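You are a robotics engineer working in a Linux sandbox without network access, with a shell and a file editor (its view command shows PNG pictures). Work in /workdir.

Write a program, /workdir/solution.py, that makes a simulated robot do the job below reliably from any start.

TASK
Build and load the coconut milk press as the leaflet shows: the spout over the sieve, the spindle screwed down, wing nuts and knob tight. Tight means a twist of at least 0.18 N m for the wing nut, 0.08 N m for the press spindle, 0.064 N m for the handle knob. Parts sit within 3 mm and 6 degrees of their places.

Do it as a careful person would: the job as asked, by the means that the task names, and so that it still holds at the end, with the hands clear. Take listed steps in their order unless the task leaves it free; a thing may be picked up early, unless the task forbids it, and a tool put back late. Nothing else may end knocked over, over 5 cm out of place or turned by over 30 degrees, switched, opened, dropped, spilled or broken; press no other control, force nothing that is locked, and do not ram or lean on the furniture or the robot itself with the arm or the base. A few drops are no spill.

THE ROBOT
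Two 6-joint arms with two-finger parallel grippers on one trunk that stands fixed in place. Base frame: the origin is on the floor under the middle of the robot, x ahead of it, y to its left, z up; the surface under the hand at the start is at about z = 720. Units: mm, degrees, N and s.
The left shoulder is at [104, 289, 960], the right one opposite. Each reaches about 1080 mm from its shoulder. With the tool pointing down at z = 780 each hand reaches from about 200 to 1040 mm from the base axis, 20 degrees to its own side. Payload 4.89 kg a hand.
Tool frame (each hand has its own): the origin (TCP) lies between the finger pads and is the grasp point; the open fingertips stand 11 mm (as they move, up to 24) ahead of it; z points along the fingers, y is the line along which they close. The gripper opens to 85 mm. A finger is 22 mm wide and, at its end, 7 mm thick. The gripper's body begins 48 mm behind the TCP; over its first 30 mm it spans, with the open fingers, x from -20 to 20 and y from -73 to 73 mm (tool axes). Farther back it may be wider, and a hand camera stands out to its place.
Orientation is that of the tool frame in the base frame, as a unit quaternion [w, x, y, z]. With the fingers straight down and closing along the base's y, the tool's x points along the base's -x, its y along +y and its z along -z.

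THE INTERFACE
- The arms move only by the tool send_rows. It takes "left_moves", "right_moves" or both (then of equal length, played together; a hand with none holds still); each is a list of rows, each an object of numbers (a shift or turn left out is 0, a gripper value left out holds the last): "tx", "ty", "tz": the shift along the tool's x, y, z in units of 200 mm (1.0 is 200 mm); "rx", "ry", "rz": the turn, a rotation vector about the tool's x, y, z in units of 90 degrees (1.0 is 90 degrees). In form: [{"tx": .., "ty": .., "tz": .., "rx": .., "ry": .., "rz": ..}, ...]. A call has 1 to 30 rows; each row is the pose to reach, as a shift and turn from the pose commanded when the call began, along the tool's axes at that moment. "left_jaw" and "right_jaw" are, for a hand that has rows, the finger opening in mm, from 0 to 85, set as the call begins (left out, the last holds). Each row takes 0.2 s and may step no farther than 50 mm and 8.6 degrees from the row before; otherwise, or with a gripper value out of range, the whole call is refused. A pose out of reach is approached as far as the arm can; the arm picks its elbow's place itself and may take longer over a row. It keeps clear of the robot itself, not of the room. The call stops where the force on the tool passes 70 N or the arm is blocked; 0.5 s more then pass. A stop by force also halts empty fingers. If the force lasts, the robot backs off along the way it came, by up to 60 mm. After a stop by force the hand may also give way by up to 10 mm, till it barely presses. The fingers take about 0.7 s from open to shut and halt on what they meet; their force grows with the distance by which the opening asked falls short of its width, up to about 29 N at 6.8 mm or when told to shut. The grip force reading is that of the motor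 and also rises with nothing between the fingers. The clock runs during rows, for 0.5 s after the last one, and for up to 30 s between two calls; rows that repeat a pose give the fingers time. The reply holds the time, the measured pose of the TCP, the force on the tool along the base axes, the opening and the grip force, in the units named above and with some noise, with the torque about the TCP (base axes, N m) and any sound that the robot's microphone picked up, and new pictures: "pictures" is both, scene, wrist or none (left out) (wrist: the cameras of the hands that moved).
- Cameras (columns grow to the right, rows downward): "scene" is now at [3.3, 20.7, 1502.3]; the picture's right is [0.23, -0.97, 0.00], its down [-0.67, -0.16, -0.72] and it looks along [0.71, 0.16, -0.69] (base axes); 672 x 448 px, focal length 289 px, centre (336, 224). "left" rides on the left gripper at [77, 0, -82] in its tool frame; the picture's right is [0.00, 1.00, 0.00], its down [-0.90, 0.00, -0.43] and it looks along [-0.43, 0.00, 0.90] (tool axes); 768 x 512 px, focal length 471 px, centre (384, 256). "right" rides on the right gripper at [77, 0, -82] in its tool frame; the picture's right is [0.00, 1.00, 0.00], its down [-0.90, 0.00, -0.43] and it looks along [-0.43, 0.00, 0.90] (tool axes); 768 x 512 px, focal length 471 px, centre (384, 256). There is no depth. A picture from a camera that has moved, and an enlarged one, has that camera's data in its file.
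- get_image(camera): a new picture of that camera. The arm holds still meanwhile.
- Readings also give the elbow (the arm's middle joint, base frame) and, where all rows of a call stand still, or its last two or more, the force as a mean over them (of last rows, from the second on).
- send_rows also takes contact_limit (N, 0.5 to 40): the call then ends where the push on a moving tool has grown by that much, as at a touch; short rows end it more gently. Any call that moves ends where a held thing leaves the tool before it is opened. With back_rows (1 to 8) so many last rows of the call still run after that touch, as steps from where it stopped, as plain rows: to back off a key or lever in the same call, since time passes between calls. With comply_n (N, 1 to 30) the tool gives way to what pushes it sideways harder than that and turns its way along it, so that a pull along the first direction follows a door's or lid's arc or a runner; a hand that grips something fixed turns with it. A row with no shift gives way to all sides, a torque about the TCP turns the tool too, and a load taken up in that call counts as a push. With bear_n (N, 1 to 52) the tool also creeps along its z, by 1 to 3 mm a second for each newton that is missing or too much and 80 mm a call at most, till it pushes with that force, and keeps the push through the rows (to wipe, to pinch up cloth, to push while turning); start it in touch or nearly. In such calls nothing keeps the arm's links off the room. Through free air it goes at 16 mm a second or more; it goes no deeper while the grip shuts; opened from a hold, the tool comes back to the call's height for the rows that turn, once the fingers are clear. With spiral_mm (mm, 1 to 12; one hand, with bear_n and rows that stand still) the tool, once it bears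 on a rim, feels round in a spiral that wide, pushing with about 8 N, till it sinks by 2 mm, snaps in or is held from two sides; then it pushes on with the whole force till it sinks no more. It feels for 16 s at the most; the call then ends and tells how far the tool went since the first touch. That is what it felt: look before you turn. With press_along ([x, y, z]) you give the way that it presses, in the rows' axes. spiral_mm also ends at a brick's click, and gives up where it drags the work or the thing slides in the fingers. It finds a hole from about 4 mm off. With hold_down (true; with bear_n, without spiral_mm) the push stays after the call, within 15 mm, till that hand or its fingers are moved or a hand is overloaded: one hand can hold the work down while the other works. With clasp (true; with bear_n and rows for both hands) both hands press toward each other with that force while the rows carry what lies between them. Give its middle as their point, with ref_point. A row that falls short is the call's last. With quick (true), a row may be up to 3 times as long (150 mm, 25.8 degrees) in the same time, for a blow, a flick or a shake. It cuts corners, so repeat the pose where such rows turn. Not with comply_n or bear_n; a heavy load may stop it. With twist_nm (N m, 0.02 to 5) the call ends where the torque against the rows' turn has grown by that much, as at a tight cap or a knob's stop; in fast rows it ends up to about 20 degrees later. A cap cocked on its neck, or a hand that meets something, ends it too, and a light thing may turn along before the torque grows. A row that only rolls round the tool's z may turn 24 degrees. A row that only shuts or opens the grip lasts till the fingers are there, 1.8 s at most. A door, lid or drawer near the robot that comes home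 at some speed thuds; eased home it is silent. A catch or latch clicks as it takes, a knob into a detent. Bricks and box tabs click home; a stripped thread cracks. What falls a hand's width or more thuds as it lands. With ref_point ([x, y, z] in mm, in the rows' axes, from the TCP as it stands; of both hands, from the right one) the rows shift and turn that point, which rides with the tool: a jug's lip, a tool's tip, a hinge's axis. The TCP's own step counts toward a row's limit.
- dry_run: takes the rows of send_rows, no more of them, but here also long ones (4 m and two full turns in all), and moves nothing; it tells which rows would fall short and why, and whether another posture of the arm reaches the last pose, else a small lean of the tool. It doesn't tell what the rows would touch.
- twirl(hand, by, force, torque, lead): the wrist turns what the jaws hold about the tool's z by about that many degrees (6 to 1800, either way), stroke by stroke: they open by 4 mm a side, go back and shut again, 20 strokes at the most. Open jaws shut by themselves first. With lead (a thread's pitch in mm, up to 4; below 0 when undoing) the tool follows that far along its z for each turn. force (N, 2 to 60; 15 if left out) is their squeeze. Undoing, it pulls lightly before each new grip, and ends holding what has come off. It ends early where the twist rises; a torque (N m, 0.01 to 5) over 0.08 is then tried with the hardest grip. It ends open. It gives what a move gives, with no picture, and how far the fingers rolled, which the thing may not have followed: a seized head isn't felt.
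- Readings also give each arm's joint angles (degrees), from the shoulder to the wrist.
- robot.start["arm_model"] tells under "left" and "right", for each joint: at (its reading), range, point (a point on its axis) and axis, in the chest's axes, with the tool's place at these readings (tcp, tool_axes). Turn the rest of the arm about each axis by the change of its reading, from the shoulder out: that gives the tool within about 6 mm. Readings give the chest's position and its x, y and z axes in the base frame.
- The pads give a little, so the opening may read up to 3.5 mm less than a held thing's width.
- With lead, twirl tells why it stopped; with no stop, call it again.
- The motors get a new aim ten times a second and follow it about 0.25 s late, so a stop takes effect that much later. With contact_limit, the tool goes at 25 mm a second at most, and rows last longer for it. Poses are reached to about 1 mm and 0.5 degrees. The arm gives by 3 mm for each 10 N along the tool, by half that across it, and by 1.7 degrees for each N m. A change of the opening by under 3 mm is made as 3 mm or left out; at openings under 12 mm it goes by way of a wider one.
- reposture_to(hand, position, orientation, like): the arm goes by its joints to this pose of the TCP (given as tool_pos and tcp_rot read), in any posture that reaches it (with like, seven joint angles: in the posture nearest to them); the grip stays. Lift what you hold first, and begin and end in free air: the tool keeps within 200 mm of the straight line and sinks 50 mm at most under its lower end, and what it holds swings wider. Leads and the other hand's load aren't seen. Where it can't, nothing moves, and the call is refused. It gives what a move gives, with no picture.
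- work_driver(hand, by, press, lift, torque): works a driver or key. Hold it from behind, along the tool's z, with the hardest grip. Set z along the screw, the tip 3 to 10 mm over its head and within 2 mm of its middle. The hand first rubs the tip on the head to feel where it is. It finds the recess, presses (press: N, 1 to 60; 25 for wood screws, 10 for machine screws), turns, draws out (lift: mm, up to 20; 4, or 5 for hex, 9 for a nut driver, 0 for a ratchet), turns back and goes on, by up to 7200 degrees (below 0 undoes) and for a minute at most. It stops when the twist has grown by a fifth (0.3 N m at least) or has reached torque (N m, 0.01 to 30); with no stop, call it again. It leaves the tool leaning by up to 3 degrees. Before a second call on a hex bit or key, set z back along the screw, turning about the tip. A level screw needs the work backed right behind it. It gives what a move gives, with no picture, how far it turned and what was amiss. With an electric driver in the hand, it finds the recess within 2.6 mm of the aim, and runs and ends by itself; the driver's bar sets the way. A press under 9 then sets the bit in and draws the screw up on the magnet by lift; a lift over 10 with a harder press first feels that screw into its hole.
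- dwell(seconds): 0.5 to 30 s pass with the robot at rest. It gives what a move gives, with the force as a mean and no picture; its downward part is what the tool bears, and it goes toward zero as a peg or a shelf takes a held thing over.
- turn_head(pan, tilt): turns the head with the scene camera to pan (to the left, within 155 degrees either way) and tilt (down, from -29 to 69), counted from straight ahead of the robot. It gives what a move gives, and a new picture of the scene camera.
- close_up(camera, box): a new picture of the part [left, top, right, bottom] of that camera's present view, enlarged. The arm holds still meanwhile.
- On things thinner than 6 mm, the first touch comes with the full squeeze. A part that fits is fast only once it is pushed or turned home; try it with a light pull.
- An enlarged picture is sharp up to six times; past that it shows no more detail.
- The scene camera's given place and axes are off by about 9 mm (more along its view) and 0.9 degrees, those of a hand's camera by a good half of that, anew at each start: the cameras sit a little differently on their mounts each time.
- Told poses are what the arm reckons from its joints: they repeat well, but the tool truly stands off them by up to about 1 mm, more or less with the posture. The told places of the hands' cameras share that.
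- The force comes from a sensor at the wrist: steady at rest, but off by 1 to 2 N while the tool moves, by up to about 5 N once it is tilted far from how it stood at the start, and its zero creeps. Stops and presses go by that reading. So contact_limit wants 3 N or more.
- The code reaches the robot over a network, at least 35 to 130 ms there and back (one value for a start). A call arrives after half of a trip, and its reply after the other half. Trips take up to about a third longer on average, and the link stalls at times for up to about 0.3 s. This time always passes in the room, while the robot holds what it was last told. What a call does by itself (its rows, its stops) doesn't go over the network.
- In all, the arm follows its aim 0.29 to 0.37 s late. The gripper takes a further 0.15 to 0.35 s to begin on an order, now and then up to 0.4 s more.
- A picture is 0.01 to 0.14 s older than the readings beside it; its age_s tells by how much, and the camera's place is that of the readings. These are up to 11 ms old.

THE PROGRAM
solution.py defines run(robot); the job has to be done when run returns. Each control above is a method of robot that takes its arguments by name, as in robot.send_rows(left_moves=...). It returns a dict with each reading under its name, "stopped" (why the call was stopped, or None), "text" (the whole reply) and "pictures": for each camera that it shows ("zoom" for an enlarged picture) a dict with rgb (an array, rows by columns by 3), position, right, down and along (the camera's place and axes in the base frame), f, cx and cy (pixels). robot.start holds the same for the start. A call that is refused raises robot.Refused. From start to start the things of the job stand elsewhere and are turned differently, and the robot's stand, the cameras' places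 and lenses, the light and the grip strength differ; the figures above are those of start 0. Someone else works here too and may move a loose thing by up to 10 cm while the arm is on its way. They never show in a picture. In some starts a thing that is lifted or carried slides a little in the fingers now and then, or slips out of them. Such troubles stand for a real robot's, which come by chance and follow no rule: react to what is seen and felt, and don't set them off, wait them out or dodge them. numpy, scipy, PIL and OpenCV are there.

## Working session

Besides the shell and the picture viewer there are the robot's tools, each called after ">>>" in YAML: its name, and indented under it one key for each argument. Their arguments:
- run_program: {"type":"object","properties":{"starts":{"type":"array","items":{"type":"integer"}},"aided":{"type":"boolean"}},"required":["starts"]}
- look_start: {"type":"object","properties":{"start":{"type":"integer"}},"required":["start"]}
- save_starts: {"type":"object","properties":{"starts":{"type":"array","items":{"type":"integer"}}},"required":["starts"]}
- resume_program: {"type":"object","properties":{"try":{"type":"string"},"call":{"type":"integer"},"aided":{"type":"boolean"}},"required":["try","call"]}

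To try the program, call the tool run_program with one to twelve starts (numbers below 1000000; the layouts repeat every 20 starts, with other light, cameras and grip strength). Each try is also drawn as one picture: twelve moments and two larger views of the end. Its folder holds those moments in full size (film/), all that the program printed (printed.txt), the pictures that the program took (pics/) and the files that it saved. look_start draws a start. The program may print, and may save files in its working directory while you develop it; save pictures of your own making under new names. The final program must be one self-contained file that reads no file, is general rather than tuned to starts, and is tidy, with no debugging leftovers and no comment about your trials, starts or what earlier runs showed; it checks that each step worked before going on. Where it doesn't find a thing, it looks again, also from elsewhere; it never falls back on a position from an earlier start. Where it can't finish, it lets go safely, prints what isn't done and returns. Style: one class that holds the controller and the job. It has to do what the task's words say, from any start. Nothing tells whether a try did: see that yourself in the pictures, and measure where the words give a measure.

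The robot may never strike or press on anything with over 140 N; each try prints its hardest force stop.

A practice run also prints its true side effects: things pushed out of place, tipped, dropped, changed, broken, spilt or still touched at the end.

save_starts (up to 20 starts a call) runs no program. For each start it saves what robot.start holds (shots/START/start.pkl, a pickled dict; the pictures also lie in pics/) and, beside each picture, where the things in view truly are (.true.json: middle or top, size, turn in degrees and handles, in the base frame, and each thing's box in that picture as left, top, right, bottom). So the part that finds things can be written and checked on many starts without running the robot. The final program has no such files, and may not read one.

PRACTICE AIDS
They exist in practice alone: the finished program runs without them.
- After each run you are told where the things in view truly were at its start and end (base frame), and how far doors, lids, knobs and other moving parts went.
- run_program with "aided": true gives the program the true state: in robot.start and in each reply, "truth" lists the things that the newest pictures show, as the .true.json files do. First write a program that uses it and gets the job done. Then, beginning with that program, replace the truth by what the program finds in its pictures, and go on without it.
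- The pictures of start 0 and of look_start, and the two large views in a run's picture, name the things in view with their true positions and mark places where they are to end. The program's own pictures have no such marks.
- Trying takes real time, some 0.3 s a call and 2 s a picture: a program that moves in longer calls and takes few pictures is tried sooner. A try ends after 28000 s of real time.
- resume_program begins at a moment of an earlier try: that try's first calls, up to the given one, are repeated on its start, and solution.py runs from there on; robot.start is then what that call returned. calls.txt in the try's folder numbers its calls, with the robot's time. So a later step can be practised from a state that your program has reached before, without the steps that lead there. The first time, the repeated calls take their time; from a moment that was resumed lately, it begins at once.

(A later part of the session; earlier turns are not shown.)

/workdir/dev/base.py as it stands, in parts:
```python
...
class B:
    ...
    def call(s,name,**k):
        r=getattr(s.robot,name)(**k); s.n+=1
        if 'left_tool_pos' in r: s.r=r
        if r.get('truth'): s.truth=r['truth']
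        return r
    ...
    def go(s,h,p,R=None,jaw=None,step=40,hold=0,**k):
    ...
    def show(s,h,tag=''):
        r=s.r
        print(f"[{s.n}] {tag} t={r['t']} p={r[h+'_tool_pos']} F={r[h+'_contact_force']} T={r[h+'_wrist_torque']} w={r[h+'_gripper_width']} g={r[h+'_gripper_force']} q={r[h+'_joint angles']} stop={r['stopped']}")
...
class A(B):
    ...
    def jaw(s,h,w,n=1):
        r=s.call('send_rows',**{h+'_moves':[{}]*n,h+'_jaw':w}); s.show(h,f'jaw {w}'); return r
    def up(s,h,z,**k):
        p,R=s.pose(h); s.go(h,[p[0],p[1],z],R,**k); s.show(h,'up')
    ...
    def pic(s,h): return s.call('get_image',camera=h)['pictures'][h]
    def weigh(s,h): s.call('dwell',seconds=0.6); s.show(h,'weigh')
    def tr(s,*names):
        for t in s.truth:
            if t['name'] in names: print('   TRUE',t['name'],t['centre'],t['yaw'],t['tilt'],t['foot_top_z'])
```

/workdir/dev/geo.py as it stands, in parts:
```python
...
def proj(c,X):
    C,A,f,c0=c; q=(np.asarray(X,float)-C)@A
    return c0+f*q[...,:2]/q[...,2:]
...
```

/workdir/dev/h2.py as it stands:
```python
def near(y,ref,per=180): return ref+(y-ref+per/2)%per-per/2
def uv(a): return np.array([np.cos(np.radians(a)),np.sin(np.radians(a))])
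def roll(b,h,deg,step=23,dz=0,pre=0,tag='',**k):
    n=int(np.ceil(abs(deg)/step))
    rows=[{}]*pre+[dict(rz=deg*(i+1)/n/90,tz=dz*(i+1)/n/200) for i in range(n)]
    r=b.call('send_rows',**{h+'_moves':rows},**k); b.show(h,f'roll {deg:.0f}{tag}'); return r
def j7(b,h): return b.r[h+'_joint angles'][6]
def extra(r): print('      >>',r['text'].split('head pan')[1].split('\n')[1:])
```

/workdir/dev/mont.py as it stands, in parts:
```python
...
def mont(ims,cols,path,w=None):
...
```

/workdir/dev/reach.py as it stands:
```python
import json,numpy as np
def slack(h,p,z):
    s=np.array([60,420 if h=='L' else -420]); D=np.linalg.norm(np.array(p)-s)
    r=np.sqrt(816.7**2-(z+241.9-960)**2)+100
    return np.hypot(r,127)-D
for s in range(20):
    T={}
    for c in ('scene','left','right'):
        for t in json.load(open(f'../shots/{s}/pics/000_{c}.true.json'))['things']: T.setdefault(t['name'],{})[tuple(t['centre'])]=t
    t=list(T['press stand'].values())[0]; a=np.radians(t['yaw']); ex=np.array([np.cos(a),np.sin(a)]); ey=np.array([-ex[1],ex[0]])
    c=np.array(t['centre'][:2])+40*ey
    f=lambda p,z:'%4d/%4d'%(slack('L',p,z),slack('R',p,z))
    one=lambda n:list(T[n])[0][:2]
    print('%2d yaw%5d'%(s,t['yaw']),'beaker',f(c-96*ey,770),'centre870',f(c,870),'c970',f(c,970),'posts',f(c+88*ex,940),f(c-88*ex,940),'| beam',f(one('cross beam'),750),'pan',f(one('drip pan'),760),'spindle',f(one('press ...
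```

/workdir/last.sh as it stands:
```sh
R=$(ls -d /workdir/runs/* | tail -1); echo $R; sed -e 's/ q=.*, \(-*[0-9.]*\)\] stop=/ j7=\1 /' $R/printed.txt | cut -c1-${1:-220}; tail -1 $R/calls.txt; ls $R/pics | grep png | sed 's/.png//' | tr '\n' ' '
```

View /workdir/v/a.png

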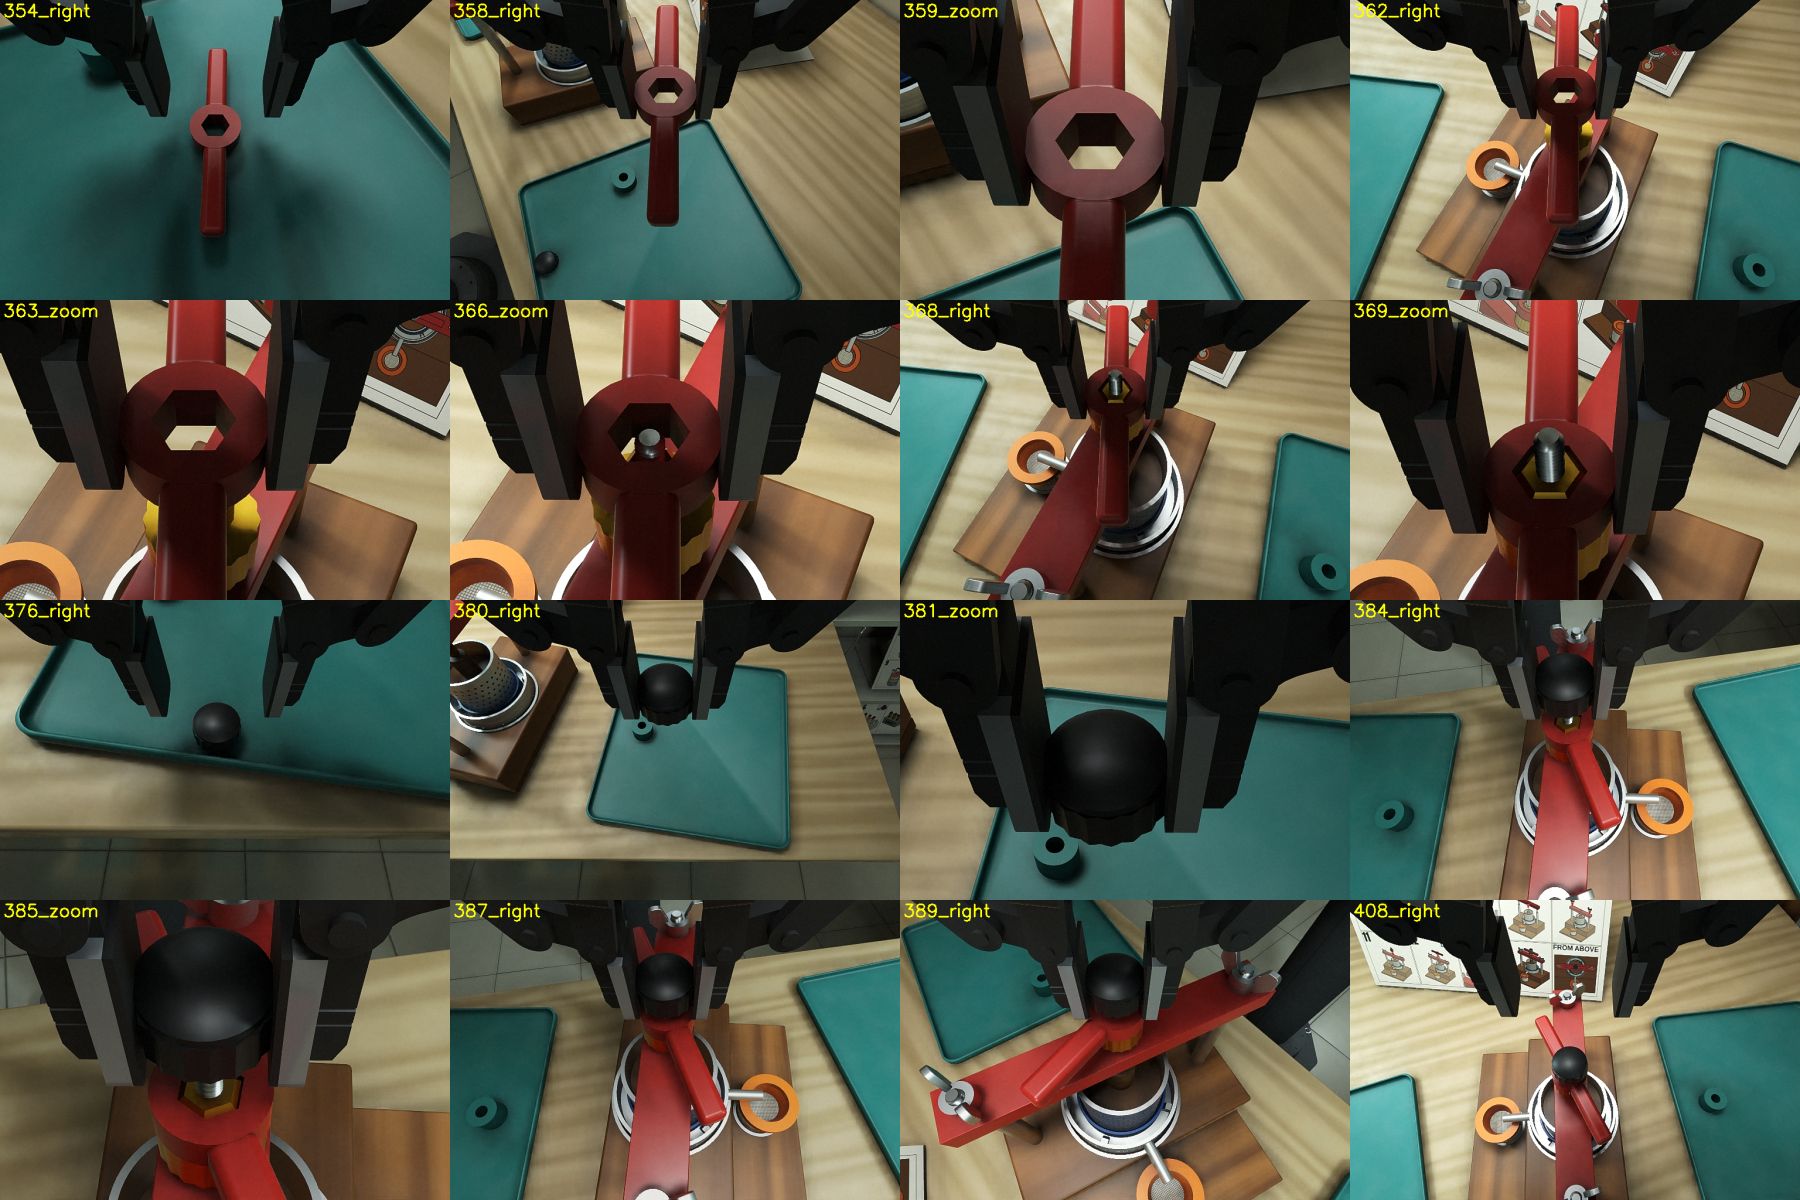

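```bash
cd /workdir; cat > dev/p2.py <<'EOF'
def run(robot):
    b=A(robot); h='right'
    c=np.array([711.0,12.2])
    roll(b,h,-195,right_jaw=36)
    b.go(h,[*c,1000]); b.go(h,[*c,958],step=10); b.show(h); b.pic(h); b.tr('handle knob')
    for i in range(12):
        r=roll(b,h,312,dz=1.0*312/360,step=24,pre=1,twist_nm=0.08,right_jaw=0); b.pic(h); b.tr('handle knob')
        if r['stopped']: break
        r=b.call('send_rows',right_moves=[{}]+[dict(rz=-312*(k+1)/13/90) for k in range(13)],right_jaw=36)
    for i in range(25):
        r=roll(b,h,2,step=1)
        if abs(r[h+'_wrist_torque'][2])>0.2: break
    b.weigh(h)
    b.jaw(h,44); b.up(h,1050); b.pic(h); b.tr('handle knob','turning handle','press spindle')
EOF
cat dev/base.py dev/h2.py dev/p2.py > solution.py
```

```text
(no output)
```

>>> resume_program:
  try: "017_start7"
  call: 354
  aided: true

```text
start 7: the program ran to its end; ended at 723 s after 35 calls; force stops 0; side effects: none; picture: runs/019_start7/film.png
truly, at the start (base frame, mm): press stand middle [718.0, 54.0, 817.0], turned 168.0 degrees; catch beaker middle [609.0, 270.0, 742.0], turned -86.0 degrees; milk sieve middle [699.0, 276.0, 734.0], turned -86.0 degrees; drip pan middle [752.0, 425.0, 737.0], turned -86.0 degrees; strainer dish middle [788.0, 297.0, 733.0], turned -86.0 degrees; press cylinder middle [605.0, 435.0, 757.0], turned -86.0 degrees; coconut bundle middle [648.0, 353.0, 742.0], turned -86.0 degrees; wooden plunger middle [629.0, -160.0, 744.0], turned -105.0 degrees; cross beam middle [798.0, -281.0, 732.0], turned -105.0 degrees; turning handle middle [730.0, -271.0, 729.0], turned -128.0 degrees; wing nut middle [647.0, -224.0, 734.0], turned 0.0 degrees; wing nut middle [697.0, -383.0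, 734.0], turned 173.0 degrees; press spindle middle [713.0, -171.0, 765.0], turned -105.0 degrees; handle knob middle [570.0, -218.0, 733.0], turned -115.0 degrees; teal press tray middle [698.0, 361.0, 726.0], turned -86.0 degrees; teal spindle tray middle [697.0, -255.0, 733.0], turned -105.0 degrees
truly, at the end (base frame, mm): press stand middle [720.0, 51.0, 817.0], turned 167.0 degrees; catch beaker middle [732.0, 105.0, 752.0], turned -87.0 degrees; milk sieve middle [733.0, 106.0, 766.0], turned -9.0 degrees; drip pan middle [715.0, 28.0, 791.0], turned 169.0 degrees; strainer dish middle [711.0, 12.0, 791.0], turned -73.0 degrees; press cylinder middle [710.0, 11.0, 820.0], turned -99.0 degrees; wooden plunger middle [711.0, 12.0, 843.0], turned -118.0 degrees; cross beam middle [711.0, 12.0, 893.0], turned -13.0 degrees; turning handle middle [711.0, 12.0, 928.0], turned -176.0 degrees; wing nut middle [626.0, 31.0, 911.0], turned 93.0 degrees; wing nut middle [797.0, -8.0, 911.0], turned 100.0 degrees; press spindle middle [711.0, 12.0, 904.0], turned 131.0 degrees; handle knob middle [711.0, 12.0, 947.0], turned -13.0 degrees; teal press tray middle [698.0, 361.0, 726.0], turned -86.0 degrees; press leaflet middle [1070.0, 66.0, 853.0], turned -111.0 degrees; teal spindle tray middle [678.0, -279.0, 733.0], turned -99.0 degrees
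32.3] stop=None
[20] roll 2 t=707.1 p=[710.9, 11.5, 957.6] F=[0.3, -0.3, 0.2] T=[0.02, 0.04, 0.09] w=25.6 g=39.9 q=[23.7, 42.1, 0.0, 59.1, 101.1, 90.0, 134.2] stop=None
[21] roll 2 t=708.2 p=[710.9, 11.5, 957.6] F=[0.4, -0.2, 0.3] T=[0.01, 0.05, 0.11] w=25.6 g=39.8 q=[23.7, 42.1, 0.0, 59.1, 101.1, 90.0, 136.3] stop=None
[22] roll 2 t=709.3 p=[710.9, 11.5, 957.5] F=[0.5, -0.1, 0.6] T=[0.01, 0.07, 0.1] w=25.6 g=39.6 q=[23.7, 42.1, 0.0, 59.1, 101.1, 90.0, 138.4] stop=None
[23] roll 2 t=710.4 p=[710.9, 11.5, 957.5] F=[0.6, -0.1, 0.6] T=[0.02, 0.08, 0.1] w=25.6 g=40.0 q=[23.7, 42.1, 0.0, 59.1, 101.1, 90.0, 140.1] stop=None
[24] roll 2 t=711.5 p=[710.9, 11.5, 957.5] F=[0.2, -0.9, 0.6] T=[0.12, 0.03, 0.1] w=25.6 g=40.0 q=[23.7, 42.1, 0.0, 59.1, 101.1, 90.0, 142.3] stop=None
[25] roll 2 t=712.6 p=[710.9, 11.5, 957.5] F=[0.5, -0.6, 0.5] T=[0.09, 0.08, 0.11] w=25.6 g=39.9 q=[23.7, 42.1, 0.0, 59.1, 101.1, 90.0, 144.2] stop=None
[26] roll 2 t=713.8 p=[710.9, 11.5, 957.5] F=[0.4, -0.6, 0.5] T=[0.08, 0.06, 0.12] w=25.6 g=39.6 q=[23.7, 42.1, 0.0, 59.1, 101.1, 90.0, 146.2] stop=None
[27] roll 2 t=714.9 p=[710.8, 11.5, 957.5] F=[0.1, -0.4, 0.5] T=[0.04, 0.02, 0.13] w=25.6 g=39.9 q=[23.7, 42.1, 0.0, 59.1, 101.1, 90.0, 148.0] stop=None
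[28] roll 2 t=716.0 p=[710.8, 11.5, 957.5] F=[0.4, -0.2, 0.5] T=[0.02, 0.06, 0.16] w=25.6 g=40.4 q=[23.7, 42.1, 0.0, 59.1, 101.1, 90.0, 150.2] stop=None
[29] roll 2 t=717.1 p=[710.8, 11.5, 957.5] F=[0.3, -0.1, 0.4] T=[0.01, 0.04, 0.15] w=25.6 g=39.6 q=[23.7, 42.1, 0.0, 59.1, 101.1, 90.0, 152.3] stop=None
[30] roll 2 t=718.2 p=[710.8, 11.5, 957.5] F=[0.5, -0.1, 0.6] T=[0.01, 0.08, 0.18] w=25.6 g=39.8 q=[23.7, 42.1, 0.0, 59.1, 101.1, 90.0, 154.3] stop=None
[31] roll 2 t=719.3 p=[710.8, 11.5, 957.5] F=[0.2, -0.5, 0.7] T=[0.05, 0.04, 0.18] w=25.6 g=39.9 q=[23.7, 42.1, 0.0, 59.1, 101.1, 90.0, 156.3] stop=None
[32] weigh t=720.5 p=[710.8, 11.6, 957.5] F=[0.3, -0.3, 0.7] T=[0.03, 0.06, 0.15] w=25.6 g=39.7 q=[23.7, 42.1, 0.0, 59.1, 101.1, 90.0, 156.4] stop=None
[33] jaw 44 t=721.8 p=[710.8, 11.6, 957.5] F=[0.4, -0.3, 0.6] T=[0.04, 0.06, 0.01] w=44.5 g=0.1 q=[23.7, 42.1, 0.0, 59.1, 101.1, 90.0, 156.4] stop=None
[34] up t=723.1 p=[710.8, 11.5, 1049.9] F=[0.5, -0.2, -0.1] T=[0.01, 0.08, 0.01] w=44.5 g=0.0 q=[23.7, 40.8, 0.0, 47.8, 88.5, 90.0, 156.4] stop=None
   TRUE turning handle [711.0, 12.0, 928.0] -176.0 0 [923.0, 934.0]
   TRUE press spindle [711.0, 12.0, 904.0] 131.0 0 [864.0, 945.0]
   TRUE handle knob [711.0, 12.0, 947.0] -13.0 0 [938.0, 956.0]
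```

```bash
cd /workdir; bash last.sh 125 | head -50
```

```text
/workdir/runs/019_start7
[1] roll -195 t=685.9 p=[711.9, 9.5, 1056.4] F=[0.3, -0.6, 0.1] T=[0.1, 0.03, 0.0] w=36.4 g=0.1 j7=-19.6 None
[3]  t=688.7 p=[711.6, 11.7, 957.8] F=[0.0, -0.5, 0.5] T=[0.07, 0.02, 0.02] w=36.4 g=0.0 j7=-19.7 None
   TRUE handle knob [711.0, 12.0, 947.0] 163.0 0 [938.0, 956.0]
[5] roll 312 t=691.6 p=[711.1, 11.4, 957.6] F=[0.7, -0.4, 0.9] T=[0.08, 0.06, 0.01] w=25.6 g=40.2 j7=106.5 stopped in row 8 (
   TRUE handle knob [711.0, 12.0, 947.0] 37.0 0 [938.0, 956.0]
[7] roll 2 t=692.8 p=[711.1, 11.4, 957.6] F=[0.5, -0.4, 0.6] T=[0.07, 0.06, 0.03] w=25.6 g=39.4 j7=108.2 None
[8] roll 2 t=693.9 p=[711.1, 11.4, 957.6] F=[-0.1, -0.3, 0.4] T=[0.06, -0.02, 0.03] w=25.6 g=40.0 j7=110.2 None
[9] roll 2 t=695.0 p=[711.1, 11.4, 957.6] F=[0.5, -0.4, 0.6] T=[0.06, 0.08, 0.04] w=25.6 g=39.6 j7=112.2 None
[10] roll 2 t=696.1 p=[711.1, 11.4, 957.6] F=[0.4, -0.1, 0.5] T=[0.01, 0.07, 0.03] w=25.6 g=39.4 j7=114.2 None
[11] roll 2 t=697.2 p=[711.1, 11.4, 957.6] F=[0.3, -0.6, 0.5] T=[0.09, 0.05, 0.04] w=25.6 g=39.8 j7=116.3 None
[12] roll 2 t=698.3 p=[711.1, 11.4, 957.6] F=[0.2, -0.4, 0.5] T=[0.05, 0.03, 0.02] w=25.6 g=38.9 j7=118.3 None
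[13] roll 2 t=699.4 p=[711.0, 11.4, 957.6] F=[0.3, -0.4, 0.5] T=[0.06, 0.06, 0.02] w=25.6 g=39.7 j7=120.3 None
[14] roll 2 t=700.5 p=[711.0, 11.4, 957.6] F=[0.5, -0.6, 0.5] T=[0.08, 0.07, 0.02] w=25.6 g=39.6 j7=122.3 None
[15] roll 2 t=701.6 p=[711.0, 11.4, 957.6] F=[0.5, -0.4, 0.4] T=[0.05, 0.06, 0.03] w=25.6 g=39.8 j7=124.3 None
[16] roll 2 t=702.7 p=[711.0, 11.4, 957.6] F=[0.3, -0.2, 0.9] T=[0.02, 0.04, 0.03] w=25.6 g=39.4 j7=126.2 None
[17] roll 2 t=703.8 p=[711.0, 11.4, 957.6] F=[0.2, -0.4, 0.5] T=[0.06, 0.03, 0.05] w=25.6 g=39.8 j7=128.1 None
[18] roll 2 t=704.9 p=[711.0, 11.4, 957.6] F=[0.0, -0.4, 0.6] T=[0.05, 0.02, 0.05] w=25.6 g=39.5 j7=130.5 None
[19] roll 2 t=706.0 p=[711.0, 11.4, 957.6] F=[0.4, -0.5, 0.4] T=[0.07, 0.08, 0.07] w=25.6 g=39.8 j7=132.3 None
[20] roll 2 t=707.1 p=[710.9, 11.5, 957.6] F=[0.3, -0.3, 0.2] T=[0.02, 0.04, 0.09] w=25.6 g=39.9 j7=134.2 None
[21] roll 2 t=708.2 p=[710.9, 11.5, 957.6] F=[0.4, -0.2, 0.3] T=[0.01, 0.05, 0.11] w=25.6 g=39.8 j7=136.3 None
[22] roll 2 t=709.3 p=[710.9, 11.5, 957.5] F=[0.5, -0.1, 0.6] T=[0.01, 0.07, 0.1] w=25.6 g=39.6 j7=138.4 None
[23] roll 2 t=710.4 p=[710.9, 11.5, 957.5] F=[0.6, -0.1, 0.6] T=[0.02, 0.08, 0.1] w=25.6 g=40.0 j7=140.1 None
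[24] roll 2 t=711.5 p=[710.9, 11.5, 957.5] F=[0.2, -0.9, 0.6] T=[0.12, 0.03, 0.1] w=25.6 g=40.0 j7=142.3 None
[25] roll 2 t=712.6 p=[710.9, 11.5, 957.5] F=[0.5, -0.6, 0.5] T=[0.09, 0.08, 0.11] w=25.6 g=39.9 j7=144.2 None
[26] roll 2 t=713.8 p=[710.9, 11.5, 957.5] F=[0.4, -0.6, 0.5] T=[0.08, 0.06, 0.12] w=25.6 g=39.6 j7=146.2 None
[27] roll 2 t=714.9 p=[710.8, 11.5, 957.5] F=[0.1, -0.4, 0.5] T=[0.04, 0.02, 0.13] w=25.6 g=39.9 j7=148.0 None
[28] roll 2 t=716.0 p=[710.8, 11.5, 957.5] F=[0.4, -0.2, 0.5] T=[0.02, 0.06, 0.16] w=25.6 g=40.4 j7=150.2 None
[29] roll 2 t=717.1 p=[710.8, 11.5, 957.5] F=[0.3, -0.1, 0.4] T=[0.01, 0.04, 0.15] w=25.6 g=39.6 j7=152.3 None
[30] roll 2 t=718.2 p=[710.8, 11.5, 957.5] F=[0.5, -0.1, 0.6] T=[0.01, 0.08, 0.18] w=25.6 g=39.8 j7=154.3 None
[31] roll 2 t=719.3 p=[710.8, 11.5, 957.5] F=[0.2, -0.5, 0.7] T=[0.05, 0.04, 0.18] w=25.6 g=39.9 j7=156.3 None
[32] weigh t=720.5 p=[710.8, 11.6, 957.5] F=[0.3, -0.3, 0.7] T=[0.03, 0.06, 0.15] w=25.6 g=39.7 j7=156.4 None
[33] jaw 44 t=721.8 p=[710.8, 11.6, 957.5] F=[0.4, -0.3, 0.6] T=[0.04, 0.06, 0.01] w=44.5 g=0.1 j7=156.4 None
[34] up t=723.1 p=[710.8, 11.5, 1049.9] F=[0.5, -0.2, -0.1] T=[0.01, 0.08, 0.01] w=44.5 g=0.0 j7=156.4 None
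   TRUE turning handle [711.0, 12.0, 928.0] -176.0 0 [923.0, 934.0]
   TRUE press spindle [711.0, 12.0, 904.0] 131.0 0 [864.0, 945.0]
   TRUE handle knob [711.0, 12.0, 947.0] -13.0 0 [938.0, 956.0]
389 723.1 s get_image
411_right 415_right 417_right 447_right 
```

```bash
cd /workdir; ls runs/019_start7/film; python3 -c "
from PIL import Image
im=Image.open('runs/019_start7/film.png'); print(im.size)"
```

```text
00_683s.png
01_683s.png
02_683s.png
03_720s.png
04_720s.png
05_720s.png
06_720s.png
07_720s.png
08_720s.png
09_723s.png
10_723s.png
11_723s.png
(1280, 1000)
```

View /workdir/runs/019_start7/film.png

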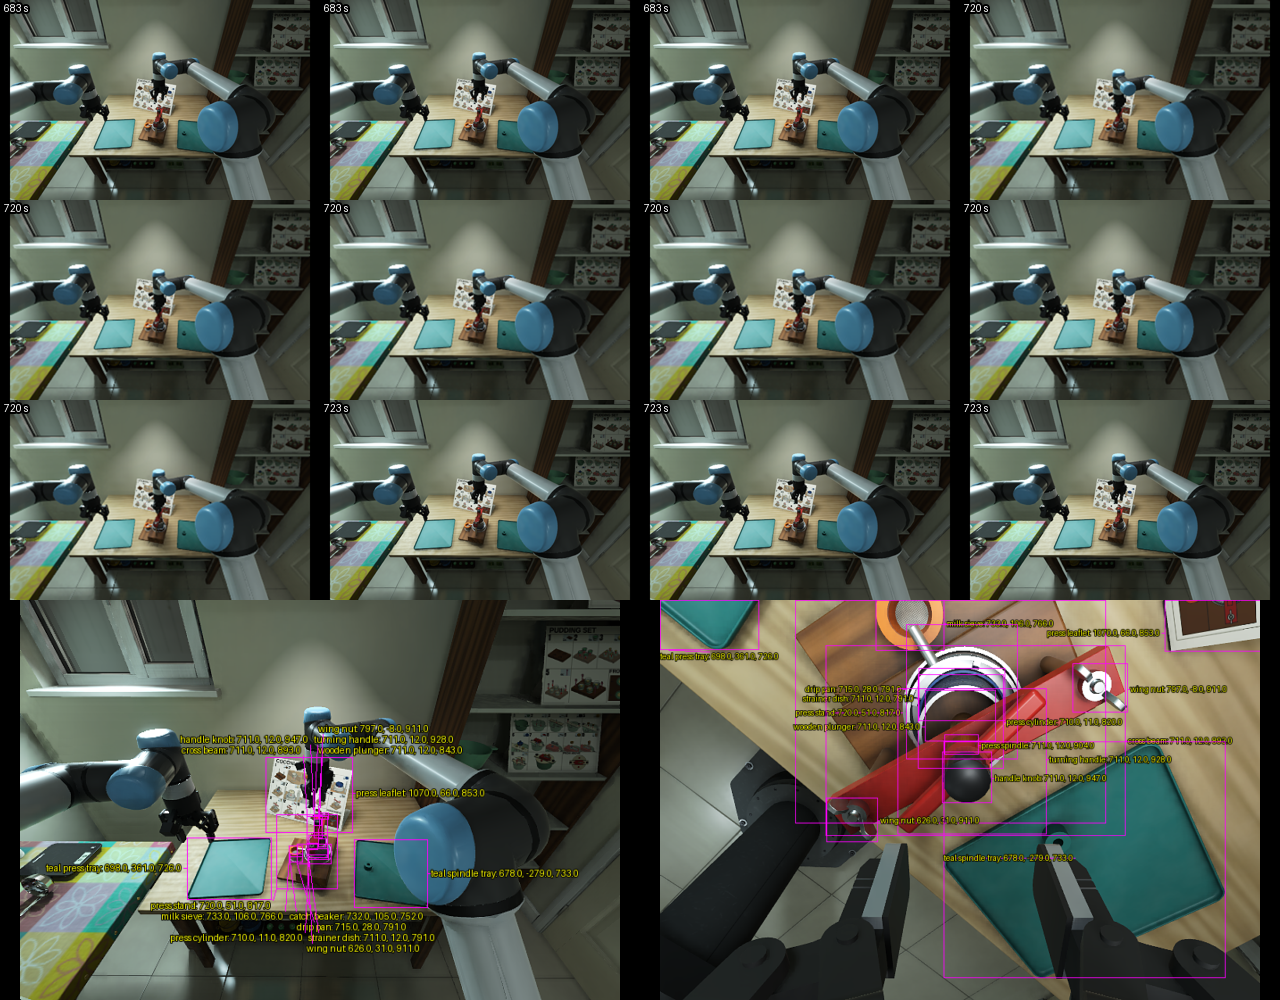

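```bash
cd /workdir; cat > dev/p2.py <<'EOF'
def run(robot):
    b=A(robot); h='right'
    c=np.array([711.0,12.0])
    b.show(h)
    roll(b,h,-156-j7(b,h),right_jaw=36)
    b.go(h,[*c,1000]); b.go(h,[*c,964.5],step=10); b.show(h); b.pic(h); b.tr('handle knob')
    for i in range(12):
        r=roll(b,h,312,dz=1.0*312/360,step=24,pre=1,twist_nm=0.08,right_jaw=0); b.pic(h); b.tr('handle knob')
        if r['stopped']: break
        r=b.call('send_rows',right_moves=[{}]+[dict(rz=-312*(k+1)/13/90) for k in range(13)],right_jaw=36)
    for i in range(25):
        r=roll(b,h,2,step=1)
        if abs(r[h+'_wrist_torque'][2])>0.2: break
    b.weigh(h)
    b.jaw(h,44); b.up(h,1050); b.pic(h); b.tr('handle knob','turning handle','press spindle')
EOF
cat dev/base.py dev/h2.py dev/p2.py > solution.py
```

```text
(no output)
```

>>> resume_program:
  try: "017_start7"
  call: 354
  aided: true

```text
start 7: the program ran to its end; ended at 741 s after 32 calls; force stops 0; side effects: none; picture: runs/020_start7/film.png
truly, at the start (base frame, mm): press stand middle [718.0, 54.0, 817.0], turned 168.0 degrees; catch beaker middle [609.0, 270.0, 742.0], turned -86.0 degrees; milk sieve middle [699.0, 276.0, 734.0], turned -86.0 degrees; drip pan middle [752.0, 425.0, 737.0], turned -86.0 degrees; strainer dish middle [788.0, 297.0, 733.0], turned -86.0 degrees; press cylinder middle [605.0, 435.0, 757.0], turned -86.0 degrees; coconut bundle middle [648.0, 353.0, 742.0], turned -86.0 degrees; wooden plunger middle [629.0, -160.0, 744.0], turned -105.0 degrees; cross beam middle [798.0, -281.0, 732.0], turned -105.0 degrees; turning handle middle [730.0, -271.0, 729.0], turned -128.0 degrees; wing nut middle [647.0, -224.0, 734.0], turned 0.0 degrees; wing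 nut middle [697.0, -383.0, 734.0], turned 173.0 degrees; press spindle middle [713.0, -171.0, 765.0], turned -105.0 degrees; handle knob middle [570.0, -218.0, 733.0], turned -115.0 degrees; teal press tray middle [698.0, 361.0, 726.0], turned -86.0 degrees; teal spindle tray middle [697.0, -255.0, 733.0], turned -105.0 degrees
truly, at the end (base frame, mm): press stand middle [720.0, 51.0, 817.0], turned 167.0 degrees; catch beaker middle [732.0, 105.0, 752.0], turned -87.0 degrees; milk sieve middle [733.0, 106.0, 766.0], turned -9.0 degrees; drip pan middle [715.0, 28.0, 791.0], turned 169.0 degrees; strainer dish middle [711.0, 12.0, 791.0], turned -73.0 degrees; press cylinder middle [710.0, 11.0, 820.0], turned -99.0 degrees; wooden plunger middle [711.0, 12.0, 843.0], turned -118.0 degrees; cross beam middle [711.0, 12.0, 893.0], turned -13.0 degrees; turning handle middle [711.0, 12.0, 928.0], turned -169.0 degrees; wing nut middle [626.0, 31.0, 911.0], turned 93.0 degrees; wing nut middle [797.0, -8.0, 911.0], turned 100.0 degrees; press spindle middle [711.0, 12.0, 904.0], turned 131.0 degrees; handle knob middle [711.0, 12.0, 943.0], turned 65.0 degrees; teal press tray middle [698.0, 361.0, 726.0], turned -86.0 degrees; press leaflet middle [1070.0, 66.0, 853.0], turned -111.0 degrees; teal spindle tray middle [678.0, -279.0, 733.0], turned -99.0 degrees
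7] roll 312 t=726.1 p=[711.0, 12.1, 960.2] F=[0.0, -0.6, 0.4] T=[0.06, 0.01, -0.05] w=25.2 g=39.7 q=[23.7, 42.1, 0.0, 58.6, 100.7, 89.9, 134.0] stop=stopped in row 14 (right hand): the torque grew by the amount asked; the commanded pose is now the measured one
   TRUE handle knob [711.0, 12.0, 943.0] 82.0 0 [934.0, 952.0]
[19] roll 2 t=727.3 p=[710.9, 12.1, 960.2] F=[0.4, -0.5, 0.6] T=[0.06, 0.05, 0.08] w=25.2 g=39.9 q=[23.7, 42.1, 0.0, 58.7, 100.7, 89.9, 135.4] stop=None
[20] roll 2 t=728.4 p=[710.9, 12.1, 960.2] F=[0.6, -0.5, 0.3] T=[0.05, 0.07, 0.1] w=25.2 g=39.8 q=[23.7, 42.1, 0.0, 58.7, 100.7, 89.9, 137.4] stop=None
[21] roll 2 t=729.5 p=[710.9, 12.1, 960.2] F=[0.1, -0.6, 0.4] T=[0.06, 0.02, 0.11] w=25.2 g=40.1 q=[23.7, 42.1, 0.0, 58.7, 100.7, 89.9, 139.3] stop=None
[22] roll 2 t=730.6 p=[710.9, 12.1, 960.2] F=[0.4, -0.2, 0.7] T=[0.02, 0.05, 0.11] w=25.2 g=40.2 q=[23.7, 42.1, 0.0, 58.7, 100.8, 89.9, 141.2] stop=None
[23] roll 2 t=731.7 p=[710.9, 12.1, 960.2] F=[0.2, -0.1, 0.6] T=[0.0, 0.02, 0.12] w=25.2 g=39.7 q=[23.7, 42.1, 0.0, 58.7, 100.8, 89.9, 143.3] stop=None
[24] roll 2 t=732.8 p=[710.9, 12.1, 960.2] F=[0.4, -0.5, 0.5] T=[0.06, 0.04, 0.14] w=25.2 g=40.0 q=[23.7, 42.0, 0.0, 58.7, 100.8, 89.9, 145.5] stop=None
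[25] roll 2 t=733.9 p=[710.9, 12.1, 960.2] F=[0.8, -0.6, 0.1] T=[0.1, 0.12, 0.13] w=25.2 g=40.1 q=[23.7, 42.0, 0.0, 58.7, 100.8, 89.9, 147.1] stop=None
[26] roll 2 t=735.0 p=[710.9, 12.1, 960.2] F=[0.5, -0.3, 0.8] T=[0.04, 0.05, 0.14] w=25.2 g=39.9 q=[23.7, 42.0, 0.0, 58.8, 100.8, 89.9, 149.3] stop=None
[27] roll 2 t=736.1 p=[710.9, 12.1, 960.2] F=[0.1, -0.3, 0.4] T=[0.03, 0.01, 0.18] w=25.2 g=39.7 q=[23.7, 42.0, 0.0, 58.8, 100.8, 89.9, 151.3] stop=None
[28] roll 2 t=737.2 p=[711.0, 12.1, 960.2] F=[0.2, -0.3, 0.1] T=[0.05, 0.0, 0.28] w=25.2 g=39.4 q=[23.7, 42.0, 0.0, 58.8, 100.8, 89.9, 153.1] stop=None
[29] weigh t=738.4 p=[711.0, 12.1, 960.2] F=[0.2, -0.5, 0.2] T=[0.06, -0.02, 0.27] w=25.2 g=39.8 q=[23.7, 42.0, 0.0, 58.8, 100.8, 89.9, 153.1] stop=None
[30] jaw 44 t=739.7 p=[710.9, 12.1, 960.2] F=[-0.1, -0.3, 0.1] T=[0.06, 0.0, 0.01] w=44.5 g=0.0 q=[23.7, 42.0, 0.0, 58.8, 100.8, 89.9, 153.6] stop=None
[31] up t=741.0 p=[711.2, 11.9, 1049.9] F=[0.3, -0.2, -0.1] T=[0.03, 0.06, 0.0] w=44.5 g=0.1 q=[23.7, 40.8, 0.0, 47.7, 88.5, 89.9, 153.6] stop=None
   TRUE turning handle [711.0, 12.0, 928.0] -169.0 0 [923.0, 934.0]
   TRUE press spindle [711.0, 12.0, 904.0] 131.0 0 [864.0, 945.0]
   TRUE handle knob [711.0, 12.0, 943.0] 65.0 0 [934.0, 952.0]
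```

```bash
cd /workdir; bash last.sh 125 | head -60
```

```text
/workdir/runs/020_start7
[0]  t=683.4 p=[711.8, 9.3, 1056.8] F=[0.3, -0.2, 0.3] T=[0.02, 0.06, 0.01] w=44.5 g=0.1 j7=175.2 None
[1] roll -331 t=687.1 p=[711.8, 9.5, 1056.4] F=[0.5, -0.4, 0.1] T=[0.06, 0.08, 0.01] w=36.4 g=0.1 j7=-155.9 None
[3]  t=689.7 p=[711.0, 12.1, 964.4] F=[0.3, -0.5, 0.7] T=[0.08, 0.06, 0.03] w=36.0 g=0.0 j7=-155.6 None
   TRUE handle knob [711.0, 12.0, 947.0] 163.0 0 [938.0, 956.0]
[5] roll 312 t=693.9 p=[711.0, 12.1, 963.5] F=[0.4, -0.5, 0.6] T=[0.03, 0.02, 0.03] w=25.2 g=39.9 j7=156.3 None
   TRUE handle knob [711.0, 12.0, 947.0] -149.0 0 [938.0, 956.0]
[8] roll 312 t=702.0 p=[711.0, 12.1, 962.3] F=[0.7, -0.5, 0.7] T=[0.04, 0.08, 0.03] w=25.9 g=40.0 j7=156.5 None
   TRUE handle knob [711.0, 12.0, 946.0] -101.0 0 [937.0, 955.0]
[11] roll 312 t=709.9 p=[711.0, 12.1, 961.8] F=[0.4, -0.3, 0.4] T=[0.01, 0.05, 0.02] w=25.6 g=39.8 j7=156.4 None
   TRUE handle knob [711.0, 12.0, 945.0] -53.0 0 [936.0, 954.0]
[14] roll 312 t=718.0 p=[711.3, 12.5, 960.7] F=[0.6, -0.3, 0.5] T=[0.01, 0.05, 0.04] w=25.6 g=39.6 j7=156.5 None
   TRUE handle knob [711.0, 12.0, 944.0] -6.0 0 [935.0, 953.0]
[17] roll 312 t=726.1 p=[711.0, 12.1, 960.2] F=[0.0, -0.6, 0.4] T=[0.06, 0.01, -0.05] w=25.2 g=39.7 j7=134.0 stopped in row 1
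   TRUE handle knob [711.0, 12.0, 943.0] 82.0 0 [934.0, 952.0]
[19] roll 2 t=727.3 p=[710.9, 12.1, 960.2] F=[0.4, -0.5, 0.6] T=[0.06, 0.05, 0.08] w=25.2 g=39.9 j7=135.4 None
[20] roll 2 t=728.4 p=[710.9, 12.1, 960.2] F=[0.6, -0.5, 0.3] T=[0.05, 0.07, 0.1] w=25.2 g=39.8 j7=137.4 None
[21] roll 2 t=729.5 p=[710.9, 12.1, 960.2] F=[0.1, -0.6, 0.4] T=[0.06, 0.02, 0.11] w=25.2 g=40.1 j7=139.3 None
[22] roll 2 t=730.6 p=[710.9, 12.1, 960.2] F=[0.4, -0.2, 0.7] T=[0.02, 0.05, 0.11] w=25.2 g=40.2 j7=141.2 None
[23] roll 2 t=731.7 p=[710.9, 12.1, 960.2] F=[0.2, -0.1, 0.6] T=[0.0, 0.02, 0.12] w=25.2 g=39.7 j7=143.3 None
[24] roll 2 t=732.8 p=[710.9, 12.1, 960.2] F=[0.4, -0.5, 0.5] T=[0.06, 0.04, 0.14] w=25.2 g=40.0 j7=145.5 None
[25] roll 2 t=733.9 p=[710.9, 12.1, 960.2] F=[0.8, -0.6, 0.1] T=[0.1, 0.12, 0.13] w=25.2 g=40.1 j7=147.1 None
[26] roll 2 t=735.0 p=[710.9, 12.1, 960.2] F=[0.5, -0.3, 0.8] T=[0.04, 0.05, 0.14] w=25.2 g=39.9 j7=149.3 None
[27] roll 2 t=736.1 p=[710.9, 12.1, 960.2] F=[0.1, -0.3, 0.4] T=[0.03, 0.01, 0.18] w=25.2 g=39.7 j7=151.3 None
[28] roll 2 t=737.2 p=[711.0, 12.1, 960.2] F=[0.2, -0.3, 0.1] T=[0.05, 0.0, 0.28] w=25.2 g=39.4 j7=153.1 None
[29] weigh t=738.4 p=[711.0, 12.1, 960.2] F=[0.2, -0.5, 0.2] T=[0.06, -0.02, 0.27] w=25.2 g=39.8 j7=153.1 None
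[30] jaw 44 t=739.7 p=[710.9, 12.1, 960.2] F=[-0.1, -0.3, 0.1] T=[0.06, 0.0, 0.01] w=44.5 g=0.0 j7=153.6 None
[31] up t=741.0 p=[711.2, 11.9, 1049.9] F=[0.3, -0.2, -0.1] T=[0.03, 0.06, 0.0] w=44.5 g=0.1 j7=153.6 None
   TRUE turning handle [711.0, 12.0, 928.0] -169.0 0 [923.0, 934.0]
   TRUE press spindle [711.0, 12.0, 904.0] 131.0 0 [864.0, 945.0]
   TRUE handle knob [711.0, 12.0, 943.0] 65.0 0 [934.0, 952.0]
386 741.0 s get_image
411_right 415_right 417_right 420_right 423_right 426_right 430_right 444_right 
```

```bash
cd /workdir/dev; python3 reach.py; cat > lay.py <<'EOF'
import json,pickle,numpy as np,cv2
def layout(s):
    T={}
    for c in ('scene','left','right'):
        for t in json.load(open(f'/workdir/shots/{s}/pics/000_{c}.true.json'))['things']: T.setdefault(t['name'],{})[tuple(t['centre'])]=t
    return {k:list(v.values()) for k,v in T.items()}
if __name__=='__main__':
    from mont import mont
    from geo import cam,proj
    ims=[]
    for s in range(20):
        st=pickle.load(open(f'/workdir/shots/{s}/start.pkl','rb')); p=st['pictures']['scene']; c=cam(p)
        k=2.6; Y,X=np.meshgrid(700-np.arange(500)*k,1200-np.arange(300)*k)
        uv=proj(c,np.dstack([X,Y,np.full_like(X,720)])).astype(np.float32)
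        im=cv2.remap(p['rgb'],uv[...,0]-.5,uv[...,1]-.5,cv2.INTER_CUBIC)
        for n,l in layout(s).items():
            for t in l:
                if n not in('press stand','teal press tray','teal spindle tray','press leaflet','wing nut','handle knob','turning handle'): continue
                a=np.radians(t['yaw']); R=np.array([[np.cos(a),-np.sin(a)],[np.sin(a),np.cos(a)]]); sx,sy=t['size'][:2]
                if 'tray' in n: sx,sy=max(sx,sy),min(sx,sy)
                P=np.array([[1,1],[1,-1],[-1,-1],[-1,1]])*[sx/2,sy/2]@R.T+t['centre'][:2]
                cv2.polylines(im,[np.int32(np.c_[(700-P[:,1])/k,(1200-P[:,0])/k])],True,(255,0,255),1)
        cv2.putText(im,str(s),(5,25),0,0.9,(255,255,0),2); ims.append(im)
    mont(ims,4,'/workdir/v/a.png')
EOF
python3 lay.py; python3 -c "
import pickle,pprint
st=pickle.load(open('/workdir/shots/0/start.pkl','rb')); pprint.pprint(st['arm_model'],width=170,compact=True); print(st.keys())"
```

```text
 0 yaw -176 beaker  167/ -37 centre870  117/   4 c970   91/ -20 posts  178/  61   21/ -87 | beam  -31/  77 pan  163/-298 spindle  105/ 146
 1 yaw  164 beaker  140/  45 centre870  107/ 106 c970   82/  80 posts  175/ 146    6/  28 | beam -149/  64 pan   66/-248 spindle  -13/ 144
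 2 yaw  -93 beaker  185/  33 centre870   81/ -51 c970   56/ -76 posts   35/ -15   85/-125 | beam  -71/  76 pan  144/-273 spindle   86/ 150
 3 yaw  177 beaker  176/  75 centre870  122/ 122 c970   97/  97 posts  181/ 176   28/  32 | beam -110/ 112 pan   97/-257 spindle   25/ 191
 4 yaw   11 beaker   33/ 152 centre870   90/ 113 c970   65/  88 posts    8/  13  135/ 180 | beam -214/  78 pan  105/-169 spindle  -78/ 172
 5 yaw  165 beaker  113/ -73 centre870   93/ -10 c970   68/ -36 posts  164/  26   -9/ -85 | beam  -49/  85 pan  167/-292 spindle   86/ 150
 6 yaw -176 beaker  138/ 102 centre870   69/ 133 c970   43/ 107 posts  119/ 196  -17/  35 | beam -108/ 163 pan  184/-136 spindle   27/ 248
 7 yaw  168 beaker  185/  70 centre870  145/ 129 c970  120/ 104 posts  211/ 171   46/  49 | beam  -93/ 173 pan  232/-167 spindle   41/ 223
 8 yaw  -81 beaker   58/ 124 centre870  -26/  19 c970  -52/  -5 posts -100/  22    9/ -23 | beam -204/  91 pan   81/-188 spindle  -69/ 188
 9 yaw  -88 beaker   94/  93 centre870    0/  -4 c970  -26/ -30 posts  -63/  13   22/ -62 | beam -178/  59 pan   86/-217 spindle  -41/ 148
10 yaw   -6 beaker   91/ 105 centre870  115/  33 c970   90/   8 posts   15/ -51  181/  81 | beam -158/  45 pan  107/-256 spindle  -21/ 123
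11 yaw  -96 beaker  188/ 187 centre870   90/  99 c970   65/  74 posts   32/ 132  108/  28 | beam -108/ 157 pan  177/-170 spindle   27/ 246
12 yaw  -97 beaker   73/  64 centre870  -28/ -26 c970  -53/ -52 posts  -77/   2  -18/ -94 | beam -184/  73 pan  136/-175 spindle  -48/ 152
13 yaw -176 beaker  103/  92 centre870   33/ 119 c970    8/  93 posts   83/ 184  -52/  20 | beam -158/ 179 pan  200/-104 spindle  -22/ 257
14 yaw  179 beaker   80/ 102 centre870   15/ 133 c970   -9/ 108 posts   68/ 197  -73/  36 | beam -125/ 192 pan  198/-105 spindle    9/ 285
15 yaw  -91 beaker  203/ 226 centre870  111/ 133 c970   86/ 108 posts   45/ 160  139/  67 | beam  -75/ 222 pan  284/ -84 spindle   60/ 304
16 yaw  -91 beaker   70/ 128 centre870  -24/  29 c970  -49/   4 posts  -87/  47    0/ -27 | beam -164/ 133 pan  146/-129 spindle  -29/ 231
17 yaw   81 beaker  -27/ -16 centre870   50/  48 c970   25/  23 posts   60/ -24    0/  83 | beam -200/  59 pan  126/-181 spindle  -63/ 151
18 yaw   91 beaker  -51/-122 centre870   24/ -50 c970    0/ -76 posts   39/-114  -29/ -25 | beam -140/   0 pan   89/-290 spindle  -23/  80
19 yaw    1 beaker  115/ 185 centre870  158/ 123 c970  133/  98 posts   66/  32  215/ 178 | beam -102/ 175 pan  220/-111 spindle   34/ 253
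{'left': {'at': [-18.7, 7.11, 0.0, 92.31, 99.41, 89.99, -18.73],
          'axis': [[0.0, 0.0, -1.0], [-0.3206, 0.9472, 0.0], [0.0, 0.0, 0.0], [-0.3206, 0.9472, 0.0], [0.3206, -0.9472, 0.0], [0.9472, 0.3206, -0.0002],
                   [0.0001, 0.0002, 1.0]],
          'point': [[60.0, 420.0, 0.0], [104.2, 289.3, 0.0], [104.2, 289.3, 0.0], [112.1, 430.2, 421.7], [478.4, 554.2, 357.6], [519.1, 433.9, 357.6],
                    [613.8, 466.0, 257.6]],
          'range': [[-170.0, 170.0], [-95.0, 112.0], [0.0, 0.0], [2.0, 164.0], [-66.0, 273.0], [-170.0, 170.0], [-175.0, 175.0]],
          'slides': [False, False, False, False, False, False, False],
          'tcp': [613.8, 465.9, 115.5],
          'tool_axes': [[-1.0, 0.0006, 0.0001], [0.0006, 1.0, -0.0002], [-0.0001, -0.0002, -1.0]]},
 'right': {'at': [24.19, 18.2, 0.0, 89.55, 107.76, 90.03, 24.16],
           'axis': [[0.0, 0.0, 1.0], [-0.4098, 0.9122, 0.0], [0.0, 0.0, 0.0], [-0.4098, 0.9122, 0.0], [0.4098, -0.9122, 0.0], [-0.9122, -0.4098, -0.0002],
                    [0.0004, -0.0003, -1.0]],
           'point': [[60.0, -420.0, 0.0], [3.5, -294.1, 0.0], [3.5, -294.1, 0.0], [178.2, -359.2, 403.7], [518.8, -206.2, 284.2], [466.7, -90.4, 284.2],
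                     [558.0, -49.4, 184.2]],
           'range': [[-170.0, 170.0], [-95.0, 112.0], [0.0, 0.0], [2.0, 164.0], [-66.0, 273.0], [-170.0, 170.0], [-175.0, 175.0]],
           'slides': [False, False, False, False, False, False, False],
           'tcp': [558.0, -49.5, 42.2],
           'tool_axes': [[-1.0, -0.0005, -0.0004], [-0.0005, 1.0, -0.0003], [0.0004, -0.0003, -1.0]]}}
dict_keys(['stopped', 'text', 't', 'left_tool_pos', 'left_tcp_rot', 'left_contact_force', 'left_wrist_torque', 'left_gripper_width', 'left_gripper_force', 'left_joint angles', 'left_elbow', 'right_tool_pos', 'right_tcp_rot', 'right_contact_force', 'right_wrist_torque', 'right_gripper_width', 'right_gripper_force', 'right_joint angles', 'right_elbow', 'chest position', 'chest axes', 'head pan, tilt', 'pictures', 'arm_model'])
```

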